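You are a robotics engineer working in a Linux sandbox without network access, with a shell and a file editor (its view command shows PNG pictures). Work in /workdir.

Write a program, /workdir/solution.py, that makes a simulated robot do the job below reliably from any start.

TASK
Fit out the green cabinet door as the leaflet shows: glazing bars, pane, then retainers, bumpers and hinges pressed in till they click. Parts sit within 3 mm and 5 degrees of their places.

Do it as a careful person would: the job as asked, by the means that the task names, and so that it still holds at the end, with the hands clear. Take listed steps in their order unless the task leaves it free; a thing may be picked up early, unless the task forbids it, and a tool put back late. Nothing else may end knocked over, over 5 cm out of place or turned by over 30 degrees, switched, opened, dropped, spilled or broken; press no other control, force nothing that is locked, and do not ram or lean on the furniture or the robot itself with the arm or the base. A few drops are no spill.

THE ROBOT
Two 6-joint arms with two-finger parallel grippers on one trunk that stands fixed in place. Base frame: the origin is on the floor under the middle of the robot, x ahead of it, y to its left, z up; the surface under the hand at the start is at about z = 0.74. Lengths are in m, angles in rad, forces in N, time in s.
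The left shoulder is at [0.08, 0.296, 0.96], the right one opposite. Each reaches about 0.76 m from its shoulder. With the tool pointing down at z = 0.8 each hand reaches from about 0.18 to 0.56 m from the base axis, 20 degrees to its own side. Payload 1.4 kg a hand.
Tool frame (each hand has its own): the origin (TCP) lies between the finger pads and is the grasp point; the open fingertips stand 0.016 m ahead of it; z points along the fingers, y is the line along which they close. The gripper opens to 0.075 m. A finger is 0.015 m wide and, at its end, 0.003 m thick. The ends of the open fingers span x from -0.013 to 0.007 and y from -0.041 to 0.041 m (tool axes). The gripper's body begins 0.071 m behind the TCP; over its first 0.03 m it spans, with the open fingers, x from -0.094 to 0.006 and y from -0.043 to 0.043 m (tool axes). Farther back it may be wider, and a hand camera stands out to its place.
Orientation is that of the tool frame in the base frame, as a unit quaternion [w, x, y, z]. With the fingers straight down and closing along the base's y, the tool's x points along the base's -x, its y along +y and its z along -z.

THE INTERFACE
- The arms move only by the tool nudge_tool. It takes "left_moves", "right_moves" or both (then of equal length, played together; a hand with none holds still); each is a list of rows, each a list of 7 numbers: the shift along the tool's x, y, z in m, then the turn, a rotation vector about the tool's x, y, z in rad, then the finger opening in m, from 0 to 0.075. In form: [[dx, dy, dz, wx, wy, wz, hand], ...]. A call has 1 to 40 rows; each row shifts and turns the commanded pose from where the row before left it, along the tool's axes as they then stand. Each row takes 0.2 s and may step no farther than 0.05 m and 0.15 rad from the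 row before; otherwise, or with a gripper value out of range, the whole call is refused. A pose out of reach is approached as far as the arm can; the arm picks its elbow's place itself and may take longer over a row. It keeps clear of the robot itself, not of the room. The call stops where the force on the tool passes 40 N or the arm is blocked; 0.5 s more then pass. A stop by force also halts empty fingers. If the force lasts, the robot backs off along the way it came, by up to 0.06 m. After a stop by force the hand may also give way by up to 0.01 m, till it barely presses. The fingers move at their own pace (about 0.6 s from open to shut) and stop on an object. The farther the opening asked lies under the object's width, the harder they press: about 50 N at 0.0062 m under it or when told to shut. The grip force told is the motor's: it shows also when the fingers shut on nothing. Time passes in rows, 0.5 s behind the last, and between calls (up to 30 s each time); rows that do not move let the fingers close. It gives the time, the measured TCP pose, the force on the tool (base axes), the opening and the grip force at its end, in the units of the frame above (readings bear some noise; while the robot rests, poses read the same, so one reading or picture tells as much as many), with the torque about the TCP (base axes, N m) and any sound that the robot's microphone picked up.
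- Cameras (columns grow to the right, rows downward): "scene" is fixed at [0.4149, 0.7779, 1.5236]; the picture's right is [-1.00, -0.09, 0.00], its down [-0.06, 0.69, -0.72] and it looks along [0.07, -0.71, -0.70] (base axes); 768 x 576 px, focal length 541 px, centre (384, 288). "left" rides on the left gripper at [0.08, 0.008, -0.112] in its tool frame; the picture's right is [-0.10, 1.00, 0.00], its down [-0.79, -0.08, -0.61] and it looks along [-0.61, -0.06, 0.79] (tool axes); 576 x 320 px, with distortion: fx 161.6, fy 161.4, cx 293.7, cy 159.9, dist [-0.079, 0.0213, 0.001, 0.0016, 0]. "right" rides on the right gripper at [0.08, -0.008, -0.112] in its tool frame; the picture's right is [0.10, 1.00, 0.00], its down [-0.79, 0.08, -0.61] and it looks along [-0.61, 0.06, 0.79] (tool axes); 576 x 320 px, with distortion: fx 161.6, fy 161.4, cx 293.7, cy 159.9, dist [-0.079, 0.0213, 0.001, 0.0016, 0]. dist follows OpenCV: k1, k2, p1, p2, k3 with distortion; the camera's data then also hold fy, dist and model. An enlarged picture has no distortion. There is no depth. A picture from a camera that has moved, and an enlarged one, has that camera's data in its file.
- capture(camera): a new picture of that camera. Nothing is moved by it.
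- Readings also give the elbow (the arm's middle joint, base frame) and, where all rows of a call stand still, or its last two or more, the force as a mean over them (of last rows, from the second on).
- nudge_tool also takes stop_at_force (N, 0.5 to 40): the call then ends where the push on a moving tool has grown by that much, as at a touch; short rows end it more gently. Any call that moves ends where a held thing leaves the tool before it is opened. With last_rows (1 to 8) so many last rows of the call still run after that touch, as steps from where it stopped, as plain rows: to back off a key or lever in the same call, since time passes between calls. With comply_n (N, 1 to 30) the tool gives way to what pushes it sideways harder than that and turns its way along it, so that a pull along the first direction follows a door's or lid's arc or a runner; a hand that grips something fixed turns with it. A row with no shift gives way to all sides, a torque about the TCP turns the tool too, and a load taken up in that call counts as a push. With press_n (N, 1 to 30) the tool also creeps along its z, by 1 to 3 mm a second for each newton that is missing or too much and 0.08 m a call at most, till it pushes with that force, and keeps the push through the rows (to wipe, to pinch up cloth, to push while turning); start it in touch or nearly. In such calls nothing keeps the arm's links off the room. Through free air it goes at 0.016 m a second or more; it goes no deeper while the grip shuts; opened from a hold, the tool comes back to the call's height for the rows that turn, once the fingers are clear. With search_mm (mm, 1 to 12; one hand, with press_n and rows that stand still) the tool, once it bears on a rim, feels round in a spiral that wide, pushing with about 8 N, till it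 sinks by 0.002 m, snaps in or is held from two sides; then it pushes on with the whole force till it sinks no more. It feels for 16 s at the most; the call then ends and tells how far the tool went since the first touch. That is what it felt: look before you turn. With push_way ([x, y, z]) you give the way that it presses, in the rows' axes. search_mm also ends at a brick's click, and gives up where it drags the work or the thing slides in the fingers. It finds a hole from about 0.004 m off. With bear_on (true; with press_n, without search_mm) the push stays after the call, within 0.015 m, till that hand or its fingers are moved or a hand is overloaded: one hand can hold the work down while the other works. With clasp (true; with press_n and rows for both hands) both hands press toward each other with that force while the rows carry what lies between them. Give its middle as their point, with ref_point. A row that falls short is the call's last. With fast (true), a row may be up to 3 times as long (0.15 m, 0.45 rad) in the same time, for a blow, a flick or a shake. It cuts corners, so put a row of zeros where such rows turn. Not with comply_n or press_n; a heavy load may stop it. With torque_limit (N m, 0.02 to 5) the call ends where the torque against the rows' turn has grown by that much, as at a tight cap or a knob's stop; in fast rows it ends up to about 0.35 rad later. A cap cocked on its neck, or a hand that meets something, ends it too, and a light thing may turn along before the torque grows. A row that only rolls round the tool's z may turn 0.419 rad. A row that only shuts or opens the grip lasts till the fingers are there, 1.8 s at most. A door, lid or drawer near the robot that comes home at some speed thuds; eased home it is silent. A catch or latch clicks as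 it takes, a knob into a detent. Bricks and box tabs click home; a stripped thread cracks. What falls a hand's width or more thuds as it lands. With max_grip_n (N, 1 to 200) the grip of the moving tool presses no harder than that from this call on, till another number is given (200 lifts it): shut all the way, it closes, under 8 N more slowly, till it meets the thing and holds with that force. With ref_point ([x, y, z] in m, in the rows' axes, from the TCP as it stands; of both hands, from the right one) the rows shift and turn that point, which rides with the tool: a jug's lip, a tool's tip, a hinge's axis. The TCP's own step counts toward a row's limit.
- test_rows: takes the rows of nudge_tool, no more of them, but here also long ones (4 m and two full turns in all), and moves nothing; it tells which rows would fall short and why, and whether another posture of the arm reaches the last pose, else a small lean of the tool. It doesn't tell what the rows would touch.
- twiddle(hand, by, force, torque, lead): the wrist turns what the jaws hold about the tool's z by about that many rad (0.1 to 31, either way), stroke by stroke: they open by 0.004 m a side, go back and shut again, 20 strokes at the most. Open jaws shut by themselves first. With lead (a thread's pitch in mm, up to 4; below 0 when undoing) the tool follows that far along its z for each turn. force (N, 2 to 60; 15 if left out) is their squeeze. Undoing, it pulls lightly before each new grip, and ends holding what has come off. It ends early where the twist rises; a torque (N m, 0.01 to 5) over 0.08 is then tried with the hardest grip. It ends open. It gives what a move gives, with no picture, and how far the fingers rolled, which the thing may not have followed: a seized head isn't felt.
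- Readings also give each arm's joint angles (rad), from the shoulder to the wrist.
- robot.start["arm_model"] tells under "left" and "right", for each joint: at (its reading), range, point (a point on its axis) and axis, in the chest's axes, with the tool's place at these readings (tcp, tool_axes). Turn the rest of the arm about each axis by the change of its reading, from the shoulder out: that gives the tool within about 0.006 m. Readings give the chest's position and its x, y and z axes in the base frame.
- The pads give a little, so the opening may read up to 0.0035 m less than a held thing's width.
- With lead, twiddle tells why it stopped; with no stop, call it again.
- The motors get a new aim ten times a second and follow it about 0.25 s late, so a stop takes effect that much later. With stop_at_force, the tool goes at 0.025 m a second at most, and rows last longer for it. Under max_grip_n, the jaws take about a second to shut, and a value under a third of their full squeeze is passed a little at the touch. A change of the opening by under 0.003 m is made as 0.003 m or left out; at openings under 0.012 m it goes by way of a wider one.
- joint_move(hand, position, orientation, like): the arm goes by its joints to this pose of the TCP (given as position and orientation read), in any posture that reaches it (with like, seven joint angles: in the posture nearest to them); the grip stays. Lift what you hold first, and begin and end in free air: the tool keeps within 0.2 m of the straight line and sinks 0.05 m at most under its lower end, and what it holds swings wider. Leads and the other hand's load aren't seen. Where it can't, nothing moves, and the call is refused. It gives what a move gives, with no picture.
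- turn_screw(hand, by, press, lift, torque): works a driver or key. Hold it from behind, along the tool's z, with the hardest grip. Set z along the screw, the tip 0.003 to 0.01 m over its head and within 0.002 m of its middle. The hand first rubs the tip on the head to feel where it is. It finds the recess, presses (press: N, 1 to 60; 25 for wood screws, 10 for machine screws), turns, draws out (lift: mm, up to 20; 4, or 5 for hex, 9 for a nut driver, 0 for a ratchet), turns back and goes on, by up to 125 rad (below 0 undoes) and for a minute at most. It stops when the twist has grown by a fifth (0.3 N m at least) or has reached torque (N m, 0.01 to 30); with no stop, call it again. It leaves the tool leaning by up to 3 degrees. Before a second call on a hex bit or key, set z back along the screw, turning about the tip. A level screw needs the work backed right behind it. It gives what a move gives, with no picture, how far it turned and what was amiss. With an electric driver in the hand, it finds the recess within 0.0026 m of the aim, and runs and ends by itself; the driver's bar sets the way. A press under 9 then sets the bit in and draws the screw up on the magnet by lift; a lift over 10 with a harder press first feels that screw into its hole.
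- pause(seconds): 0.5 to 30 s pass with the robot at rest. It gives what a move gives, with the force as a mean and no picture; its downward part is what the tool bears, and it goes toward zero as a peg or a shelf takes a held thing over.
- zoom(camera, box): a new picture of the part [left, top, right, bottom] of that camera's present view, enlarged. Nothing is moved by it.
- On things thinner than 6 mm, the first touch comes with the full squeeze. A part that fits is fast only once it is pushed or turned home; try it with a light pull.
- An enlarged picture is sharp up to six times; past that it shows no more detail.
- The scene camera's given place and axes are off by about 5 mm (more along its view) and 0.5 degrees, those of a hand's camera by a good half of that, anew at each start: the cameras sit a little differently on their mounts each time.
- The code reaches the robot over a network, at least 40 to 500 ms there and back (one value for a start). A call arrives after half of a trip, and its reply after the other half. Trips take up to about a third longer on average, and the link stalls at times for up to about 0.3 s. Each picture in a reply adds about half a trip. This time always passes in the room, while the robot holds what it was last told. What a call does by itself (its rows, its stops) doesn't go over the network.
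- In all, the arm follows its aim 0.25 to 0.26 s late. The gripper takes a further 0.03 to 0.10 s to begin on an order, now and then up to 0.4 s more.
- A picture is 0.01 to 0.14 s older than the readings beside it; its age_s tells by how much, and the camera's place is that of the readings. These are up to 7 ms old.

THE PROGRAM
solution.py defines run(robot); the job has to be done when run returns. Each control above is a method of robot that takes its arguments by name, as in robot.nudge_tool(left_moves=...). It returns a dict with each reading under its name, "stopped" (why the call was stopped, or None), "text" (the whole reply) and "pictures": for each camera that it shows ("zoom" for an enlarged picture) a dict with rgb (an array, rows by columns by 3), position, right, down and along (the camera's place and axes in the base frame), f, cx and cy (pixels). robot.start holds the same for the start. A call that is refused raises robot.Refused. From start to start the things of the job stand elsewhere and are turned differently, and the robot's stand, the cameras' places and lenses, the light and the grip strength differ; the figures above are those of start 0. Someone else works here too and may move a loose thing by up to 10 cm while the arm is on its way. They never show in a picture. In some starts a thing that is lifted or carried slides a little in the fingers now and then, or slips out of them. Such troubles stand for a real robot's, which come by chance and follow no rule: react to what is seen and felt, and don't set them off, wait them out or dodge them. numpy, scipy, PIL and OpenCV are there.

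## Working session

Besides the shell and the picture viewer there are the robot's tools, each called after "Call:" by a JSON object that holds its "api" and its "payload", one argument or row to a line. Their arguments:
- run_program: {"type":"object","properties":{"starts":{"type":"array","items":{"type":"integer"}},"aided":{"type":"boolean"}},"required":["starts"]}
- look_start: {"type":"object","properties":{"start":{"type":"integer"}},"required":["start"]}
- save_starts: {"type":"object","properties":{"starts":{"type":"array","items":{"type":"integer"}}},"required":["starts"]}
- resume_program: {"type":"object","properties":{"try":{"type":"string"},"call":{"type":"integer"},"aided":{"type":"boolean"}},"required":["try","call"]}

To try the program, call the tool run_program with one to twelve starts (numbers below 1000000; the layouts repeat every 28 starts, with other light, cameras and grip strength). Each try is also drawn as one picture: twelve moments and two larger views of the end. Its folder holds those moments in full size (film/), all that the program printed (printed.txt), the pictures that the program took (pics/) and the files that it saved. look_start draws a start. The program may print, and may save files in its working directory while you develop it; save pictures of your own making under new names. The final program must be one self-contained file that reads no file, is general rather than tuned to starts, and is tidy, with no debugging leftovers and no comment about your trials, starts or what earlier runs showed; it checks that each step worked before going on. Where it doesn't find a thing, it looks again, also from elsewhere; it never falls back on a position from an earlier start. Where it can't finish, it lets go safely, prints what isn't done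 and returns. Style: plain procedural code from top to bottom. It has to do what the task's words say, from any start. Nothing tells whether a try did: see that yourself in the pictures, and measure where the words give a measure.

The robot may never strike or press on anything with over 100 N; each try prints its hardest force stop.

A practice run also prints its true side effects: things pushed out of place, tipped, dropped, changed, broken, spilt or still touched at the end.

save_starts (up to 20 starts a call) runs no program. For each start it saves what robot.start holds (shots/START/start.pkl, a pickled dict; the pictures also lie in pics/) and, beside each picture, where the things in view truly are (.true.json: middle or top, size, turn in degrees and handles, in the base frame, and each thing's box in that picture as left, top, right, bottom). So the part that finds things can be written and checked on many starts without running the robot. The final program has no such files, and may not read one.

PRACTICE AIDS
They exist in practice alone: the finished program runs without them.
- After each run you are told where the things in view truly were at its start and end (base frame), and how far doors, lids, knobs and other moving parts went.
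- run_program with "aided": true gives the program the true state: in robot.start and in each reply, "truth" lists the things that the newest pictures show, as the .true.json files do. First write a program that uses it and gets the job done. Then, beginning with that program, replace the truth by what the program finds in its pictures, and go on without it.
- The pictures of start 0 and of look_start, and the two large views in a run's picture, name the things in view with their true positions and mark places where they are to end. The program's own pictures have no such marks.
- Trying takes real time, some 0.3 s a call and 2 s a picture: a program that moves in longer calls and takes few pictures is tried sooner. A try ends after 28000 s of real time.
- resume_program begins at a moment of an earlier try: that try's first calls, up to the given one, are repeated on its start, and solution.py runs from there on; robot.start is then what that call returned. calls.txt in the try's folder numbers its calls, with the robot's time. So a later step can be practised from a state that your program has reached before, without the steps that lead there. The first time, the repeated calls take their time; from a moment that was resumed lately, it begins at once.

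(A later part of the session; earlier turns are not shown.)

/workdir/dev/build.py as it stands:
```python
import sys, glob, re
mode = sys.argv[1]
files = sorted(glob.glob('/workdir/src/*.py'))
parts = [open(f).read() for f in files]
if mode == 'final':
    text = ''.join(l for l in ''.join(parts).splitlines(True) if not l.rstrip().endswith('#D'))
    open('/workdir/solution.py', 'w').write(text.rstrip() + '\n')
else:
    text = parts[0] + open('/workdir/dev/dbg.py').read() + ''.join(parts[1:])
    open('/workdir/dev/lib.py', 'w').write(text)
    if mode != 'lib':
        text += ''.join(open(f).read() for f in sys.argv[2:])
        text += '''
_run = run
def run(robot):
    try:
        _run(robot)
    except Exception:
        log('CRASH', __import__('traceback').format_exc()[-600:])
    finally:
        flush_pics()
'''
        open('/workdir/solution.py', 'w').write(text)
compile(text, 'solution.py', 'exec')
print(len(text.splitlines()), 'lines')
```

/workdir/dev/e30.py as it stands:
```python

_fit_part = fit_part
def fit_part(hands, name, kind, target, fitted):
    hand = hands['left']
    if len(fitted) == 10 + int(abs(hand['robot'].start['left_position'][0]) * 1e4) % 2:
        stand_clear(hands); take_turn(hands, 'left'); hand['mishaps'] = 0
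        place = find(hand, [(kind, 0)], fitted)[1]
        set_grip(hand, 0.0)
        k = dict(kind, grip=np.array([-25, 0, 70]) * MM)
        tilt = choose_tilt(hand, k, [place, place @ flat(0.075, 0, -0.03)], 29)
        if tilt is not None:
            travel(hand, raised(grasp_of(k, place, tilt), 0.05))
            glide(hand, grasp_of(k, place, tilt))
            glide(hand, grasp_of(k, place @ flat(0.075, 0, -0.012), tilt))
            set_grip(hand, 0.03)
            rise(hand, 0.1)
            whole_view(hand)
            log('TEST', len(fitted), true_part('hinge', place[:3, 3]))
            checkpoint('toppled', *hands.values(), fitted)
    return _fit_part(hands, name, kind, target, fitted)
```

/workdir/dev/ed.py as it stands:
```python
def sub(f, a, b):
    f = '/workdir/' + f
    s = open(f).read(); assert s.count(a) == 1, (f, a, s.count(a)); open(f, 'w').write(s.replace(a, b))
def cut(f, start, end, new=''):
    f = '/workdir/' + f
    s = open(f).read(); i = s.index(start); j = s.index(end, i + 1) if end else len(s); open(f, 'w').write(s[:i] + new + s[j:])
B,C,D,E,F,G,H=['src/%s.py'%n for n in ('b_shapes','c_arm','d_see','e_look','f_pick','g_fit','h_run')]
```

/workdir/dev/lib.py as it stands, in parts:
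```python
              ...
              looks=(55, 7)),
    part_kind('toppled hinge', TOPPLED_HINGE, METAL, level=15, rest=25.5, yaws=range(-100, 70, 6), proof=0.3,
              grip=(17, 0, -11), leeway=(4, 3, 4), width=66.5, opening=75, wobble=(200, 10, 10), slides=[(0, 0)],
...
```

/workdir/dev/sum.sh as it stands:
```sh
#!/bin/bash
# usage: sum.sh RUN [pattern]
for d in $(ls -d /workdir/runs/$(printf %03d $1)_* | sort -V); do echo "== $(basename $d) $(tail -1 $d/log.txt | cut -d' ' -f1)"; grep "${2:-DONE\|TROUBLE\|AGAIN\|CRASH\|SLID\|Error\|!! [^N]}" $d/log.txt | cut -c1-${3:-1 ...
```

Call:
{"api": "run_program", "payload": {
  "starts": [56,59],
  "aided": true
}}

```text
start 56: the program ran to its end; ended at 1165 s after 741 calls; force stops 0; side effects: none; picture: runs/055_start56/film.png
truly, at the start (base frame, m): long glazing bar middle [0.542, 0.179, 0.746], turned -3.0 degrees; short glazing bar middle [0.529, 0.218, 0.746], turned -91.0 degrees; short glazing bar middle [0.45, 0.289, 0.746], turned -86.0 degrees; clear pane middle [0.542, -0.392, 0.757], turned -24.0 degrees; glass retainer middle [0.396, 0.443, 0.758], turned -108.0 degrees; glass retainer middle [0.445, 0.426, 0.758], turned -108.0 degrees; glass retainer middle [0.495, 0.41, 0.758], turned -108.0 degrees; glass retainer middle [0.381, 0.397, 0.758], turned -108.0 degrees; stem bumper middle [0.43, 0.381, 0.757], turned -108.0 degrees; stem bumper middle [0.48, 0.364, 0.757], turned -108.0 degrees; cup hinge middle [0.655, 0.258, 0.78], turned -116.0 degrees; cup hinge middle [0.592, 0.398, 0.78], turned -95.0 degrees; fittings block middle [0.438, 0.404, 0.748], turned -108.0 degrees; green door frame middle [0.535, -0.05, 0.751], turned -90.0 degrees
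truly, at the end (base frame, m): long glazing bar middle [0.534, -0.05, 0.751], turned -90.0 degrees; short glazing bar middle [0.535, -0.009, 0.751], turned -90.0 degrees; short glazing bar middle [0.535, -0.091, 0.751], turned -90.0 degrees; clear pane middle [0.534, -0.051, 0.774], turned 90.0 degrees; glass retainer middle [0.621, -0.05, 0.765], turned -162.0 degrees; glass retainer middle [0.534, 0.087, 0.765], turned -146.0 degrees; glass retainer middle [0.447, -0.05, 0.765], turned -162.0 degrees; glass retainer middle [0.534, -0.187, 0.765], turned -170.0 degrees; stem bumper middle [0.429, -0.205, 0.763], turned -171.0 degrees; stem bumper middle [0.429, 0.105, 0.763], turned -143.0 degrees; cup hinge middle [0.641, -0.16, 0.79], turned -90.0 degrees; cup hinge middle [0.642, 0.06, 0.79], turned -90.0 degrees; fittings block middle [0.434, 0.404, 0.748], turned -107.0 degrees
Trying again: the toppled hinge is no longer where it was.
Trying again: the toppled hinge is no longer where it was.

start 59: the program ran to its end; ended at 1075 s after 766 calls; force stops 0; side effects: none; picture: runs/055_start59/film.png
truly, at the start (base frame, m): long glazing bar middle [0.521, 0.196, 0.746], turned -2.0 degrees; short glazing bar middle [0.516, 0.153, 0.746], turned -90.0 degrees; short glazing bar middle [0.457, 0.291, 0.746], turned -85.0 degrees; clear pane middle [0.436, -0.38, 0.757], turned -5.0 degrees; glass retainer middle [0.39, 0.4, 0.758], turned -92.0 degrees; glass retainer middle [0.442, 0.398, 0.758], turned -92.0 degrees; glass retainer middle [0.494, 0.396, 0.758], turned -92.0 degrees; glass retainer middle [0.388, 0.352, 0.758], turned -92.0 degrees; stem bumper middle [0.44, 0.35, 0.757], turned -92.0 degrees; stem bumper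 middle [0.492, 0.348, 0.757], turned -92.0 degrees; cup hinge middle [0.711, 0.227, 0.78], turned -79.0 degrees; cup hinge middle [0.61, 0.361, 0.78], turned -91.0 degrees; fittings block middle [0.441, 0.374, 0.748], turned -92.0 degrees; green door frame middle [0.535, -0.05, 0.751], turned -90.0 degrees
truly, at the end (base frame, m): long glazing bar middle [0.535, -0.05, 0.751], turned -90.0 degrees; short glazing bar middle [0.534, -0.091, 0.751], turned -90.0 degrees; short glazing bar middle [0.535, -0.009, 0.751], turned -90.0 degrees; clear pane middle [0.535, -0.05, 0.774], turned 90.0 degrees; glass retainer middle [0.622, -0.05, 0.765], turned -142.0 degrees; glass retainer middle [0.535, 0.087, 0.765], turned -131.0 degrees; glass retainer middle [0.448, -0.05, 0.765], turned -148.0 degrees; glass retainer middle [0.534, -0.187, 0.765], turned -148.0 degrees; stem bumper middle [0.429, -0.205, 0.763], turned -153.0 degrees; stem bumper middle [0.43, 0.105, 0.763], turned -126.0 degrees; cup hinge middle [0.642, 0.06, 0.79], turned -90.0 degrees; cup hinge middle [0.642, -0.16, 0.79], turned -90.0 degrees; fittings block middle [0.435, 0.373, 0.748], turned -91.0 degrees
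Trying again: a part slipped out of the left hand.
```

```bash
cd /workdir; for s in 56 59; do echo == $s; sed -n '/TEST/,$p' runs/055_start$s/log.txt | grep -v "cand \|hover\|travel lead\|  door\|work\|press " | grep -v "part 0\.[0-5]" | cut -c1-150 | head -60; done
```

```text
== 56
507/790s TEST 10 121 435 17 y-101 t94
507/790s CHECKPOINT toppled 507
512/798s  part 1.0 29 [116.8 312.6 0.2] [1.6 -1. 0.2 0.2 -0. -38.7] 0.93
513/798s PICK left hinge [116.8 312.6 0.2] yaw -26 tilt 37
516/804s  part 0.98 97 [121.2 310.5 0.2] [4.9 0.1 0.1 -0.4 1.9 -2.1] 0.95
518/806s  part 0.97 124 [121. 310.2 -0.7] [-0.1 -0.4 -0.9 -0.1 3.3 -1.1] 0.94
522/814s  grasp miss [0.7 1.3 1.7]
523/815s  width 0.0172 50.4 [32.3 -1.4 42.9]
526/818s  held 0.95 110 [-0.4 -0.2 0. -1.7 7.4 1.5] slid 0.95 110 [-0.4 -0.2 0. -1.7 7.4 1.5]
526/818s  up [117.1 310.8 125.7] 2 truth 115 309 125 y-116 t2
532/828s  held 0.58 81 [-0.5 -0.2 0.3 -1.2 4.8 0.2] slid 0.55 76 [-0.8 -0.2 0.3 -0.6 13.9 0.9]
532/828s  at [-2.8 2.3 8. 12.7 11.9 -3.8] truth -108 72 69 y-90 t1 est [-107.7 71.8 69.7] 1
535/836s  set [2.6 -2.9 1.8 -12.1 -12.5 0.3] [4.0, -5.5, -1.0]
540/840s STAGED [-105. 70. 22.] -103 67 62 y-90 t0
544/848s PICK right hinge [-105. 70. 22.] yaw 0 tilt 35
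550/858s  part 0.89 99 [-103.1 66.1 24.4] [1.9 -3.9 2.4 -0.1 0.9 0.1] 0.86
553/861s  part 0.7 88 [-103.1 66. 23.9] [-0. -0.2 -0.5 0.4 0.4 0.2] 0.62
556/867s  grasp miss [1.5 1.3 1. ]
557/868s  width 0.0172 50.3 [31.6 -1.3 42.7]
560/872s  held 0.49 49 [0.1 0.3 -0.1 1.2 0.4 -1.2] slid 0.45 45 [0.3 0.3 -0.3 1.4 4.5 -1.4]
560/872s  up [-106.9 63.7 155.3] 1 truth -108 64 152 y-90 t1
562/877s CHECKPOINT carried10 562
565/879s  held 0.96 128 [-0.2 0.2 -0. 2.5 10. -1.6] slid 0.96 128 [-0.2 0.2 -0. 2.5 10. -1.6]
565/879s  at [-6.4 -1.2 14.4 2. 30.5 1.6] truth 101 -110 63 y-90 t1 est [101.9 -111.3 64.1] 2
579/903s  !! None ['heard: snap']
583/909s DONE hinge 106 -110 50 y-90 t0
583/909s CHECKPOINT done11 583
589/920s  part 0.65 24 [221.5 -93.3 0.8] [6.8 -3.2 0.8 0. 0. 1.2] 0.43
591/922s  part 0.77 27 [113.3 446.8 -0. ] [-0.7 3.7 -0. -0.1 0. -4.2] 0.64
595/930s  part 0.65 28 [128.9 444.6 0.3] [-1. -5.7 0.3 0. -0. -55.8] 0.58
601/940s  part 0.92 67 [82.7 447.4 25.4] [2.4 0. -0.1 9.4 0.3 -16.7] 0.71
602/940s PICK left toppled hinge [82.7 447.4 25.4] yaw -11 tilt 32
608/950s  part 0.65 125 [83.2 445.2 26.5] [0.9 -2.1 1.1 17.6 3.3 13.4] 0.44
610/952s  part 0.66 123 [81.5 446.1 26.4] [-1.8 0.6 -0.1 10.4 0.8 -5. ] 0.3
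610/952s TROUBLE the toppled hinge is no longer where it was ['106 -110 50 y-90 t0', '121 435 17 y-101 t94']
614/959s  part 0.69 24 [90.8 725.7 0.4] [-2.4 -5. 0.4 0.1 0. 43.7] 0.38
622/972s  part 0.67 29 [126.4 443.9 0.3] [-1.4 -6. 0.3 0. 0. -62.8] 0.56
628/983s  part 0.9 63 [81.5 447.4 25.4] [1.5 -0.7 -0.1 10.1 0.2 -10.9] 0.57
629/983s PICK left toppled hinge [81.5 447.4 25.4] yaw -11 tilt 32
633/990s  part 0.71 127 [82.5 445.3 26.7] [1.3 -1.8 1.4 17.9 0.5 7.4] 0.31
635/993s  part 0.64 112 [81.5 446. 26. ] [-1.1 0.5 -0.7 8.6 0.3 -7.9] 0.25
635/993s TROUBLE the toppled hinge is no longer where it was ['106 -110 50 y-90 t0', '121 435 17 y-101 t94']
641/1004s  part 0.96 68 [82. 447.7 25.5] [2.4 0. -0. 11.5 0.2 -15.8] 0.76
642/1004s PICK left toppled hinge [82. 447.7 25.5] yaw -11 tilt 32
646/1010s  part 0.65 123 [82.7 445.5 26.6] [1. -2. 1.1 18.5 0.9 14.1] 0.4
648/1012s  part 0.69 127 [81.6 445.8 26. ] [-1. 0.2 -0.6 2.6 1.8 -6. ] 0.36
650/1018s  grasp miss [1.1 0.1 1.5]
651/1020s  width 0.0652 49.9 [16.2 -0.2 -2.2]
654/1023s  held 0.45 63 [0.2 -0.2 0.5 -4.9 12.3 0.3] slid 0.46 50 [-0.6 -0.2 1.2 2. 4.3 -4.4]
654/1023s  up [113.2 436.6 98.5] 3 truth 112 433 96 y-101 t96
659/1032s  held 0.55 95 [-0.3 -0.3 0.6 14.5 13.2 1.1] slid 0.6 100 [-0.1 -0.2 0.8 12.5 17.8 -4.5]
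659/1032s  at [1.4 0.4 10.3 20.5 0.7 -6.1] truth -165 264 26 y180 t93 est [-164.7 264.2 28.3] 1
664/1042s  set [-1.8 -0.7 1.6 -7.1 2.8 5.3] [-6.6, -2.4, 2.7]
669/1047s STAGED [-165. 305. 25.5] -165 267 17 y-180 t94
671/1049s PICK left toppled hinge [-165. 305. 25.5] yaw -90 tilt -16
677/1058s  part 0.9 155 [-167.1 310. 28.3] [-5. -2.1 2.8 -16.9 -1. 10.9] 0.57
679/1060s  part 0.88 167 [-167.1 310. 28.8] [0. 0. 0.5 1.3 0.6 -6.2] 0.7
684/1069s  grasp miss [-0.6 0.2 -1.1]
685/1070s  width 0.0172 50.1 [67.7 -0.3 15.7]
688/1074s  held 0.84 138 [-0.1 -0.9 -0.1 13.2 -1.7 6.9] slid 0.83 137 [-0.1 -0.9 -0.1 13. -3.9 7.3]
== 59
650/902s TEST 11 238 294 17 y-77 t94
650/902s CHECKPOINT toppled 650
655/910s  part 0.66 31 [242.4 292.3 0.3] [-0.7 4.3 0.3 -0.1 0. 28.8] 0.42
657/912s  part 0.65 30 [245.6 291.5 0.6] [-0.1 10.6 0.6 -0.2 0.1 31. ] 0.56
667/929s  part 0.98 45 [198.5 284. 25.6] [3.5 4. 0.1 0.1 0.1 -95.2] 0.88
667/929s  part 1.0 6 [238.7 -49.2 26. ] [4.2 0.  0.5 -198.1 0. 12.7] 0.57
668/929s PICK left toppled hinge [198.5 284. 25.6] yaw 15 tilt 54
674/938s  part 0.7 128 [203.7 285.8 27.3] [5.5 0.4 1.8 5. 3.2 -22.8] 0.43
676/940s  part 0.66 90 [203.2 285.4 28.8] [-0.6 -0.3 1.4 16.5 0.6 1.7] 0.51
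681/948s  grasp miss [-0.9 1. -0.9]
682/950s  width 0.0651 54.6 [6.1 -0.9 -4.6]
685/953s  held 0.14 15 [-0.1 -0.6 -0. 7.3 -0.2 1. ] slid 0.14 16 [-0.1 -0.6 -0.1 7.5 -1.5 0.5]
685/953s  up [239.6 294.5 117.7] 0 truth 234 293 111 y-77 t94
690/963s  held 0.09 12 [-0.1 -0.1 -0.2 11.3 -1. 0.1] slid 0.13 17 [-1.7 0.4 -0. 18.1 -33.3 0.1]
690/963s  at [-1.1 -1.7 10. -1.2 4.2 -3.9] truth -161 269 21 y-180 t94 est [-166.8 266.6 27.8] 0
695/972s  set [-0.9 0.3 5.1 -10.2 -15.1 21.1] [-4.5, 1.9, 7.4]
700/977s STAGED [-165. 305. 25.5] -159 268 17 y-178 t94
702/978s PICK left toppled hinge [-165. 305. 25.5] yaw -90 tilt -16
708/987s  part 0.68 125 [-163.7 309.7 25.8] [-4.7 1.3 0.3 36.4 0.7 29.9] 0.47
710/989s  part 0.81 153 [-163.7 311. 29.2] [-1.4 -0. 3.4 58.6 -1. 1.3] 0.56
714/996s  grasp miss [1.3 2. 0.6]
715/997s  width 0.0173 54.9 [69.1 -1.6 17.7]
718/1000s  held 0.7 115 [0.4 -0.9 0.8 -13.3 7.3 11. ] slid 0.78 130 [2.2 -0.9 2.1 -7.3 41.4 11.7]
718/1000s  up [-162.7 271.2 117.9] 1 truth -160 268 112 y-177 t94
722/1011s  held 0.28 67 [1.1 -1.6 0.4 90.2 9.2 1.3] slid 0.36 89 [1.6 -0.4 4.1 80.4 23.5 0.2]
722/1011s  at [2.1 1.9 1.3 -1.4 13.5 -21.9] truth -109 72 65 y-90 t1 est [-108.7 71. 63.3] 93
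724/1016s  set [-0.9 -1.8 0.1 -4.9 -1.5 5.4] [2.0, -2.7, -4.5]
729/1020s STAGED [-112.5 70. 21.5] -107 69 62 y-90 t0
731/1023s PICK left hinge [-105. 70. 22.] yaw 0 tilt 41
737/1031s  part 0.85 104 [-107.5 69. 24.3] [-2.5 -1. 2.3 -0.3 0.5 -10.6] 0.79
742/1038s  grasp miss [1.2 -0.8 0.7]
743/1039s  width 0.0173 55.1 [34. 0.4 39.8]
746/1042s  held 0.68 71 [-0.1 -0. -0. -0.5 6.3 -0.4] slid 0.68 69 [-0.3 -0. -0.1 -0.5 14.9 -0.3]
746/1042s  up [-111.5 71.4 155.3] 1 truth -111 74 153 y-90 t1
748/1047s CHECKPOINT carried11 748
751/1049s  held 0.88 124 [-0.1 -0.1 -0.2 -0.7 10.1 -0.6] slid 0.88 124 [-0.1 -0.1 -0.2 -0.7 10.1 -0.6]
751/1049s  at [-5.5 3.2 21.9 5.1 21.1 -5.4] truth 103 112 70 y-90 t1 est [102.4 113. 71.6] 1
760/1064s  !! None ['heard: snap']
764/1070s DONE hinge 107 110 50 y-90 t0
764/1070s CHECKPOINT done12 764
764/1070s FINISHED
```

```bash
cd /workdir/dev; PYTHONPATH=. python3 - <<'EOF'
from ed import *
sub(F,"yaws=range(-100, 70, 6), proof=0.3,","yaws=range(-100, 70, 6), proof=0.2,")
EOF
cd ..; rm -rf /tmp/src_055; cp -r src /tmp/src_055; cp -r src dev/src_055; python3 dev/build.py dev dev/e30.py
```

```text
1649 lines
```

Call:
{"api": "run_program", "payload": {
  "starts": [57,58,60,61,62,63,64,65],
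  "aided": true
}}

```text
start 57: the program ran to its end; ended at 1031 s after 725 calls; force stops 0; side effects: none; picture: runs/056_start57/film.png
truly, at the start (base frame, m): long glazing bar middle [0.5, 0.211, 0.746], turned 0.0 degrees; short glazing bar middle [0.496, 0.253, 0.746], turned -88.0 degrees; short glazing bar middle [0.49, 0.169, 0.746], turned -93.0 degrees; clear pane middle [0.656, -0.392, 0.757], turned -19.0 degrees; glass retainer middle [0.373, 0.402, 0.758], turned -86.0 degrees; glass retainer middle [0.425, 0.406, 0.758], turned -86.0 degrees; glass retainer middle [0.477, 0.409, 0.758], turned -86.0 degrees; glass retainer middle [0.376, 0.354, 0.758], turned -86.0 degrees; stem bumper middle [0.428, 0.358, 0.757], turned -86.0 degrees; stem bumper middle [0.48, 0.362, 0.757], turned -86.0 degrees; cup hinge middle [0.713, 0.276, 0.78], turned -88.0 degrees; cup hinge middle [0.638, 0.318, 0.78], turned -63.0 degrees; fittings block middle [0.426, 0.382, 0.748], turned -86.0 degrees; green door frame middle [0.535, -0.05, 0.751], turned -90.0 degrees
truly, at the end (base frame, m): long glazing bar middle [0.536, -0.05, 0.751], turned -90.0 degrees; short glazing bar middle [0.536, -0.091, 0.751], turned -90.0 degrees; short glazing bar middle [0.536, -0.009, 0.751], turned -90.0 degrees; clear pane middle [0.536, -0.051, 0.774], turned 90.0 degrees; glass retainer middle [0.623, -0.05, 0.765], turned -138.0 degrees; glass retainer middle [0.536, 0.087, 0.765], turned -127.0 degrees; glass retainer middle [0.449, -0.05, 0.765], turned -145.0 degrees; glass retainer middle [0.536, -0.187, 0.765], turned -143.0 degrees; stem bumper middle [0.431, -0.205, 0.763], turned -152.0 degrees; stem bumper middle [0.431,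 0.105, 0.763], turned -124.0 degrees; cup hinge middle [0.643, 0.06, 0.79], turned -90.0 degrees; cup hinge middle [0.643, -0.16, 0.79], turned -90.0 degrees; fittings block middle [0.424, 0.382, 0.748], turned -86.0 degrees

start 58: the program ran to its end; ended at 1415 s after 969 calls; force stops 1, the hardest at 40 N; side effects: none; picture: runs/056_start58/film.png
truly, at the start (base frame, m): long glazing bar middle [0.406, 0.196, 0.746], turned -6.0 degrees; short glazing bar middle [0.445, 0.242, 0.746], turned -88.0 degrees; short glazing bar middle [0.538, 0.295, 0.746], turned -87.0 degrees; clear pane middle [0.503, -0.374, 0.757], turned 19.0 degrees; glass retainer middle [0.393, 0.441, 0.758], turned -103.0 degrees; glass retainer middle [0.444, 0.429, 0.758], turned -103.0 degrees; glass retainer middle [0.494, 0.417, 0.758], turned -103.0 degrees; glass retainer middle [0.382, 0.394, 0.758], turned -103.0 degrees; stem bumper middle [0.433, 0.382, 0.757], turned -103.0 degrees; stem bumper middle [0.483, 0.371, 0.757], turned -103.0 degrees; cup hinge middle [0.685, 0.273, 0.78], turned -95.0 degrees; cup hinge middle [0.624, 0.384, 0.78], turned -122.0 degrees; fittings block middle [0.438, 0.406, 0.748], turned -103.0 degrees; green door frame middle [0.535, -0.05, 0.751], turned -90.0 degrees
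truly, at the end (base frame, m): long glazing bar middle [0.535, -0.051, 0.751], turned -90.0 degrees; short glazing bar middle [0.535, -0.009, 0.751], turned -90.0 degrees; short glazing bar middle [0.536, -0.092, 0.751], turned -90.0 degrees; clear pane middle [0.535, -0.051, 0.774], turned 90.0 degrees; glass retainer middle [0.622, -0.051, 0.765], turned -156.0 degrees; glass retainer middle [0.535, 0.086, 0.765], turned -146.0 degrees; glass retainer middle [0.448, -0.051, 0.765], turned -162.0 degrees; glass retainer middle [0.535, -0.188, 0.765], turned -165.0 degrees; stem bumper middle [0.43, -0.206, 0.763], turned -169.0 degrees; cup hinge middle [0.643, 0.059, 0.79], turned -90.0 degrees; cup hinge middle [0.643, -0.161, 0.79], turned -90.0 degrees; fittings block middle [0.437, 0.406, 0.748], turned -105.0 degrees
Trying again: the short bar would not go in.
Trying again: the toppled hinge is not in the fingers.

start 60: the program ran to its end; ended at 1065 s after 724 calls; force stops 0; side effects: none; picture: runs/056_start60/film.png
truly, at the start (base frame, m): long glazing bar middle [0.538, 0.188, 0.746], turned 1.0 degrees; short glazing bar middle [0.502, 0.253, 0.746], turned -86.0 degrees; short glazing bar middle [0.483, 0.318, 0.746], turned -92.0 degrees; clear pane middle [0.459, -0.384, 0.757], turned 7.0 degrees; glass retainer middle [0.38, 0.435, 0.758], turned -99.0 degrees; glass retainer middle [0.432, 0.427, 0.758], turned -99.0 degrees; glass retainer middle [0.483, 0.419, 0.758], turned -99.0 degrees; glass retainer middle [0.373, 0.388, 0.758], turned -99.0 degrees; stem bumper middle [0.424, 0.38, 0.757], turned -99.0 degrees; stem bumper middle [0.475, 0.371, 0.757], turned -99.0 degrees; cup hinge middle [0.626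, 0.266, 0.78], turned -77.0 degrees; cup hinge middle [0.672, 0.382, 0.78], turned -102.0 degrees; fittings block middle [0.428, 0.403, 0.748], turned -99.0 degrees; green door frame middle [0.535, -0.05, 0.751], turned -90.0 degrees
truly, at the end (base frame, m): long glazing bar middle [0.535, -0.05, 0.751], turned -90.0 degrees; short glazing bar middle [0.534, -0.009, 0.751], turned -90.0 degrees; short glazing bar middle [0.535, -0.091, 0.751], turned -90.0 degrees; clear pane middle [0.534, -0.05, 0.774], turned 90.0 degrees; glass retainer middle [0.621, -0.05, 0.765], turned -154.0 degrees; glass retainer middle [0.534, 0.087, 0.765], turned -142.0 degrees; glass retainer middle [0.447, -0.05, 0.765], turned -156.0 degrees; glass retainer middle [0.534, -0.187, 0.765], turned -161.0 degrees; stem bumper middle [0.429, -0.205, 0.763], turned -164.0 degrees; cup hinge middle [0.642, 0.06, 0.79], turned -90.0 degrees; cup hinge middle [0.642, -0.16, 0.79], turned -90.0 degrees; fittings block middle [0.422, 0.402, 0.748], turned -99.0 degrees

start 61: the program ran to its end; ended at 929 s after 642 calls; force stops 0; side effects: none; picture: runs/056_start61/film.png
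truly, at the start (base frame, m): long glazing bar middle [0.462, 0.194, 0.746], turned -3.0 degrees; short glazing bar middle [0.443, 0.243, 0.746], turned -97.0 degrees; short glazing bar middle [0.49, 0.284, 0.746], turned -91.0 degrees; clear pane middle [0.577, -0.406, 0.757], turned -28.0 degrees; glass retainer middle [0.423, 0.384, 0.758], turned -65.0 degrees; glass retainer middle [0.47, 0.406, 0.758], turned -65.0 degrees; glass retainer middle [0.517, 0.428, 0.758], turned -65.0 degrees; glass retainer middle [0.443, 0.341, 0.758], turned -65.0 degrees; stem bumper middle [0.49, 0.363, 0.757], turned -65.0 degrees; stem bumper middle [0.537, 0.385, 0.757], turned -65.0 degrees; cup hinge middle [0.614, 0.26, 0.78], turned -97.0 degrees; cup hinge middle [0.608, 0.401, 0.78], turned -83.0 degrees; green door frame middle [0.535, -0.05, 0.751], turned -90.0 degrees; fittings block middle [0.48, 0.384, 0.748], turned -65.0 degrees
truly, at the end (base frame, m): long glazing bar middle [0.535, -0.05, 0.751], turned -90.0 degrees; short glazing bar middle [0.535, -0.008, 0.751], turned -90.0 degrees; short glazing bar middle [0.535, -0.09, 0.751], turned -90.0 degrees; clear pane middle [0.536, -0.05, 0.774], turned 90.0 degrees; glass retainer middle [0.534, -0.187, 0.765], turned -123.0 degrees; glass retainer middle [0.535, 0.087, 0.765], turned -101.0 degrees; glass retainer middle [0.448, -0.049, 0.765], turned -121.0 degrees; glass retainer middle [0.622, -0.05, 0.765], turned -99.0 degrees; stem bumper middle [0.429, -0.204, 0.763], turned -117.0 degrees; stem bumper middle [0.43, 0.106, 0.763], turned -96.0 degrees; cup hinge middle [0.642, -0.16, 0.79], turned -90.0 degrees; cup hinge middle [0.697, 0.39, 0.757], turned -102.0 degrees; fittings block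 middle [0.473, 0.385, 0.748], turned -61.0 degrees
Trying again: a part slipped out of the left hand.
Stopped: no hinge was found. Not done: hinge.

start 62: the program ran to its end; ended at 1152 s after 808 calls; force stops 0; side effects: none; picture: runs/056_start62/film.png
truly, at the start (base frame, m): long glazing bar middle [0.491, 0.185, 0.746], turned 0.0 degrees; short glazing bar middle [0.485, 0.25, 0.746], turned -94.0 degrees; short glazing bar middle [0.501, 0.3, 0.746], turned -86.0 degrees; clear pane middle [0.536, -0.375, 0.757], turned -15.0 degrees; glass retainer middle [0.401, 0.411, 0.758], turned -80.0 degrees; glass retainer middle [0.452, 0.42, 0.758], turned -80.0 degrees; glass retainer middle [0.503, 0.429, 0.758], turned -80.0 degrees; glass retainer middle [0.41, 0.363, 0.758], turned -80.0 degrees; stem bumper middle [0.461, 0.373, 0.757], turned -80.0 degrees; stem bumper middle [0.512, 0.382, 0.757], turned -80.0 degrees; cup hinge middle [0.7, 0.268, 0.78], turned -76.0 degrees; cup hinge middle [0.657, 0.357, 0.78], turned -106.0 degrees; green door frame middle [0.535, -0.05, 0.751], turned -90.0 degrees; fittings block middle [0.457, 0.396, 0.748], turned -80.0 degrees
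truly, at the end (base frame, m): long glazing bar middle [0.535, -0.05, 0.751], turned -90.0 degrees; short glazing bar middle [0.535, -0.092, 0.751], turned -90.0 degrees; short glazing bar middle [0.535, -0.009, 0.751], turned -90.0 degrees; clear pane middle [0.535, -0.05, 0.774], turned 90.0 degrees; glass retainer middle [0.622, -0.05, 0.765], turned -128.0 degrees; glass retainer middle [0.534, 0.087, 0.765], turned -120.0 degrees; glass retainer middle [0.448, -0.051, 0.765], turned -138.0 degrees; glass retainer middle [0.535, -0.187, 0.765], turned -135.0 degrees; stem bumper middle [0.43, -0.206, 0.763], turned -138.0 degrees; stem bumper middle [0.429, 0.104, 0.763], turned -118.0 degrees; cup hinge middle [0.642, -0.16, 0.79], turned -90.0 degrees; cup hinge middle [0.642, 0.06, 0.79], turned -90.0 degrees; fittings block middle [0.455, 0.396, 0.748], turned -79.0 degrees

start 63: the program ran to its end; ended at 1037 s after 691 calls; force stops 0; side effects: none; picture: runs/056_start63/film.png
truly, at the start (base frame, m): long glazing bar middle [0.498, 0.176, 0.746], turned 2.0 degrees; short glazing bar middle [0.507, 0.228, 0.746], turned -77.0 degrees; short glazing bar middle [0.47, 0.292, 0.746], turned -87.0 degrees; clear pane middle [0.653, -0.369, 0.757], turned 16.0 degrees; glass retainer middle [0.351, 0.417, 0.758], turned -101.0 degrees; glass retainer middle [0.402, 0.407, 0.758], turned -101.0 degrees; glass retainer middle [0.453, 0.397, 0.758], turned -101.0 degrees; glass retainer middle [0.342, 0.37, 0.758], turned -101.0 degrees; stem bumper middle [0.393, 0.36, 0.757], turned -101.0 degrees; stem bumper middle [0.444, 0.35, 0.757], turned -101.0 degrees; cup hinge middle [0.684, 0.263, 0.78], turned -68.0 degrees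; cup hinge middle [0.681, 0.395, 0.78], turned -78.0 degrees; fittings block middle [0.397, 0.383, 0.748], turned -101.0 degrees; green door frame middle [0.535, -0.05, 0.751], turned -90.0 degrees
truly, at the end (base frame, m): long glazing bar middle [0.535, -0.05, 0.751], turned -90.0 degrees; short glazing bar middle [0.535, -0.009, 0.751], turned -90.0 degrees; short glazing bar middle [0.535, -0.091, 0.751], turned -90.0 degrees; clear pane middle [0.535, -0.051, 0.774], turned 90.0 degrees; glass retainer middle [0.622, -0.05, 0.765], turned -153.0 degrees; glass retainer middle [0.534, 0.087, 0.765], turned -140.0 degrees; glass retainer middle [0.448, -0.05, 0.765], turned -155.0 degrees; glass retainer middle [0.535, -0.187, 0.765], turned -175.0 degrees; stem bumper middle [0.43, -0.205, 0.763], turned -164.0 degrees; stem bumper middle [0.429, 0.105, 0.763], turned -135.0 degrees; cup hinge middle [0.642, 0.06, 0.79], turned -90.0 degrees; cup hinge middle [0.642, -0.16, 0.79], turned -90.0 degrees; fittings block middle [0.397, 0.383, 0.748], turned -101.0 degrees

start 64: the program ran to its end; ended at 983 s after 684 calls; force stops 0; side effects: none; picture: runs/056_start64/film.png
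truly, at the start (base frame, m): long glazing bar middle [0.538, 0.179, 0.746], turned 1.0 degrees; short glazing bar middle [0.498, 0.254, 0.746], turned -86.0 degrees; short glazing bar middle [0.482, 0.306, 0.746], turned -93.0 degrees; clear pane middle [0.536, -0.371, 0.757], turned -12.0 degrees; glass retainer middle [0.459, 0.408, 0.758], turned -90.0 degrees; glass retainer middle [0.511, 0.408, 0.758], turned -90.0 degrees; glass retainer middle [0.563, 0.408, 0.758], turned -90.0 degrees; glass retainer middle [0.459, 0.36, 0.758], turned -90.0 degrees; stem bumper middle [0.511, 0.36, 0.757], turned -90.0 degrees; stem bumper middle [0.563, 0.36, 0.757], turned -90.0 degrees; cup hinge middle [0.669, 0.266, 0.78], turned -112.0 degrees; cup hinge middle [0.626, 0.366, 0.78], turned -101.0 degrees; fittings block middle [0.511, 0.384, 0.748], turned -90.0 degrees; green door frame middle [0.535, -0.05, 0.751], turned -90.0 degrees
truly, at the end (base frame, m): long glazing bar middle [0.535, -0.05, 0.751], turned -90.0 degrees; short glazing bar middle [0.535, -0.091, 0.751], turned -90.0 degrees; short glazing bar middle [0.535, -0.008, 0.751], turned -90.0 degrees; clear pane middle [0.534, -0.05, 0.774], turned 90.0 degrees; glass retainer middle [0.622, -0.05, 0.765], turned -134.0 degrees; glass retainer middle [0.535, 0.087, 0.765], turned -127.0 degrees; glass retainer middle [0.448, -0.05, 0.765], turned -143.0 degrees; glass retainer middle [0.535, -0.187, 0.765], turned -143.0 degrees; stem bumper middle [0.43, -0.205, 0.763], turned -150.0 degrees; stem bumper middle [0.43, 0.105, 0.763], turned -123.0 degrees; cup hinge middle [0.642, -0.16, 0.79], turned -90.0 degrees; cup hinge middle [0.642, 0.06, 0.79], turned -89.0 degrees; fittings block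 middle [0.507, 0.383, 0.748], turned -91.0 degrees
Trying again: the hinge is out of reach.

start 65: the program ran to its end; ended at 1035 s after 792 calls; force stops 0; side effects: none; picture: runs/056_start65/film.png
truly, at the start (base frame, m): long glazing bar middle [0.508, 0.186, 0.746], turned -6.0 degrees; short glazing bar middle [0.502, 0.243, 0.746], turned -83.0 degrees; short glazing bar middle [0.505, 0.287, 0.746], turned -90.0 degrees; clear pane middle [0.532, -0.401, 0.757], turned 16.0 degrees; glass retainer middle [0.448, 0.393, 0.758], turned -77.0 degrees; glass retainer middle [0.499, 0.404, 0.758], turned -77.0 degrees; glass retainer middle [0.55, 0.416, 0.758], turned -77.0 degrees; glass retainer middle [0.459, 0.346, 0.758], turned -77.0 degrees; stem bumper middle [0.509, 0.357, 0.757], turned -77.0 degrees; stem bumper middle [0.56, 0.369, 0.757], turned -77.0 degrees; cup hinge middle [0.634, 0.258, 0.78], turned -97.0 degrees; cup hinge middle [0.696, 0.376, 0.78], turned -110.0 degrees; green door frame middle [0.535, -0.05, 0.751], turned -90.0 degrees; fittings block middle [0.504, 0.381, 0.748], turned -77.0 degrees
truly, at the end (base frame, m): long glazing bar middle [0.534, -0.049, 0.751], turned -90.0 degrees; short glazing bar middle [0.535, -0.009, 0.751], turned -90.0 degrees; short glazing bar middle [0.535, -0.09, 0.751], turned -90.0 degrees; clear pane middle [0.533, -0.05, 0.774], turned 90.0 degrees; glass retainer middle [0.534, -0.186, 0.765], turned -136.0 degrees; glass retainer middle [0.534, 0.088, 0.765], turned -115.0 degrees; glass retainer middle [0.447, -0.049, 0.765], turned -131.0 degrees; glass retainer middle [0.621, -0.05, 0.765], turned -114.0 degrees; stem bumper middle [0.429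, -0.204, 0.763], turned -137.0 degrees; stem bumper middle [0.429, 0.106, 0.763], turned -113.0 degrees; cup hinge middle [0.642, 0.06, 0.79], turned -90.0 degrees; cup hinge middle [0.641, -0.16, 0.79], turned -90.0 degrees; fittings block middle [0.501, 0.381, 0.748], turned -78.0 degrees
```

```bash
cd /workdir; dev/sum.sh 56 "TROUBLE\|AGAIN\|SLID\|thud\|force on\|CRASH\|TEST" 170; sed -n '/TEST/,$p' runs/056_start61/log.txt | grep -v "hover\|travel lead\|  door\|work\|press " | grep -v "part 0\.[0-4]\|cand .* 0\.[345][0-9]*$" | cut -c1-150 | head -70
```

```text
== 056_start57 723/1025s
591/834s TEST 11 241 318 17 y-93 t94
== 056_start58 967/1409s
245/336s AGAIN
263/359s AGAIN
299/403s AGAIN
303/406s SLID short bar [0.2 -0.3 0.5 -2.2 -61. 0.9]
337/450s AGAIN
337/450s TROUBLE the short bar would not go in ['0 0 11 y-90 t0', '-1 41 16 y-90 t4', '0 -41 11 y-90 t0']
689/985s  !! stopped in row 6 (left hand): the force on the tool passed its limit at 40 N (the readings are from after the stop); the commanded pose is now the measured o
696/993s PRESS AGAIN
804/1158s TEST 11 218 334 18 y-94 t91
838/1210s TROUBLE the toppled hinge is not in the fingers ['204 378 17 y-65 t93', '108 -111 50 y-90 t0']
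955/1390s SLID hinge [2.1 -0.3 -4.2 -3. -21.4 1.1]
== 056_start60 722/1059s
260/359s SLID pane [0.2 0.3 -3.7 -0.3 0.1 0.6]
509/742s TEST 10 155 340 17 y-76 t94
== 056_start61 
507/740s TROUBLE a part slipped out of the left hand ['79 310 40 y-97 t0', '162 442 17 y-102 t93']
611/879s AGAIN
615/882s SLID hinge [0.8 0.2 -3.7 -1.1 -8.4 2.3]
641/924s CRASH  if not fit_part(hands, name, KINDS[part], target, fitted):
== 056_start62 805/1145s
483/684s PRESS AGAIN
567/797s AGAIN
598/842s TEST 10 176 388 17 y-114 t94
== 056_start63 689/1031s
481/716s TEST 10 209 347 17 y-66 t94
506/754s SLID hinge [4.3 -0.2 -5. -2.2 -106.7 1.3]
== 056_start64 682/978s
339/482s SLID retainer [2.1 -0.3 -1.4 10.3 -9.8 -0. ]
482/687s TEST 10 155 395 17 y-108 t94
562/802s TROUBLE the hinge is out of reach ['107 -110 50 y-90 t0', '155 395 17 y-108 t94']
== 056_start65 790/1029s
557/718s TEST 10 161 306 17 y-91 t94
741/969s SLID hinge [2.1 -0. -20.3 0.2 4.5 0.8]
764/996s AGAIN
```

```bash
cd /workdir; ls; ls dev | head -100; wc -l src/*; ls runs | tail -12
```

```text
dev
pics
runs
shots
solution.py
src
start0
again.py
build.py
cal.pkl
cal2.pkl
calls_pics.py
clicks.py
dbg.py
e1.py
e10.py
e11.py
e12.py
e13.py
e14.py
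e15.py
e16.py
e17.py
e18.py
e2.py
e20.py
e21.py
e22.py
e23.py
e24.py
e25.py
e26.py
e27.py
e28.py
e29.py
e3.py
e30.py
e4.py
e5.py
e6.py
e7.py
e8.py
e9.py
ed.py
final_038.py
kin.py
landx.py
lib.py
mont.py
nearx.py
raw.py
res.sh
rubs.py
slides.py
sol_021.py
sol_026.py
sol_027.py
sol_030.py
sol_031.py
sol_033.py
sol_037.py
src_055
sum.sh
t1.py
t10.py
t11.py
t12.py
t13.py
t14.py
t15.py
t16.py
t17.py
t18.py
t19.py
t2.py
t21.py
t22.py
t23.py
t3.py
t4.py
t5.py
t6.py
t7.py
t8.py
t9.py
vis.py
   91 src/a_math.py
   87 src/b_shapes.py
  302 src/c_arm.py
  222 src/d_see.py
  170 src/e_look.py
  275 src/f_pick.py
  236 src/g_fit.py
  168 src/h_run.py
 1551 total
054_start62
054_start63
055_start56
055_start59
056_start57
056_start58
056_start60
056_start61
056_start62
056_start63
056_start64
056_start65
```

```bash
cd /workdir; cat dev/build.py; cat dev/res.sh; cat dev/sum.sh; cat dev/e30.py
```

```text
import sys, glob, re
mode = sys.argv[1]
files = sorted(glob.glob('/workdir/src/*.py'))
parts = [open(f).read() for f in files]
if mode == 'final':
    text = ''.join(l for l in ''.join(parts).splitlines(True) if not l.rstrip().endswith('#D'))
    open('/workdir/solution.py', 'w').write(text.rstrip() + '\n')
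else:
    text = parts[0] + open('/workdir/dev/dbg.py').read() + ''.join(parts[1:])
    open('/workdir/dev/lib.py', 'w').write(text)
    if mode != 'lib':
        text += ''.join(open(f).read() for f in sys.argv[2:])
        text += '''
_run = run
def run(robot):
    try:
        _run(robot)
    except Exception:
        log('CRASH', __import__('traceback').format_exc()[-600:])
    finally:
        flush_pics()
'''
        open('/workdir/solution.py', 'w').write(text)
compile(text, 'solution.py', 'exec')
print(len(text.splitlines()), 'lines')
#!/bin/bash
# usage: res.sh RUN MORE   -> solution.py that resumes from a checkpoint of RUN and does MORE further steps
echo "RUN, MORE = $1, $2" > /tmp/par.py; cd /workdir; python3 dev/build.py dev dev/e18.py /tmp/par.py
#!/bin/bash
# usage: sum.sh RUN [pattern]
for d in $(ls -d /workdir/runs/$(printf %03d $1)_* | sort -V); do echo "== $(basename $d) $(tail -1 $d/log.txt | cut -d' ' -f1)"; grep "${2:-DONE\|TROUBLE\|AGAIN\|CRASH\|SLID\|Error\|!! [^N]}" $d/log.txt | cut -c1-${3:-130}; done

_fit_part = fit_part
def fit_part(hands, name, kind, target, fitted):
    hand = hands['left']
    if len(fitted) == 10 + int(abs(hand['robot'].start['left_position'][0]) * 1e4) % 2:
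        stand_clear(hands); take_turn(hands, 'left'); hand['mishaps'] = 0
        place = find(hand, [(kind, 0)], fitted)[1]
        set_grip(hand, 0.0)
        k = dict(kind, grip=np.array([-25, 0, 70]) * MM)
        tilt = choose_tilt(hand, k, [place, place @ flat(0.075, 0, -0.03)], 29)
        if tilt is not None:
            travel(hand, raised(grasp_of(k, place, tilt), 0.05))
            glide(hand, grasp_of(k, place, tilt))
            glide(hand, grasp_of(k, place @ flat(0.075, 0, -0.012), tilt))
            set_grip(hand, 0.03)
            rise(hand, 0.1)
            whole_view(hand)
            log('TEST', len(fitted), true_part('hinge', place[:3, 3]))
            checkpoint('toppled', *hands.values(), fitted)
    return _fit_part(hands, name, kind, target, fitted)
```

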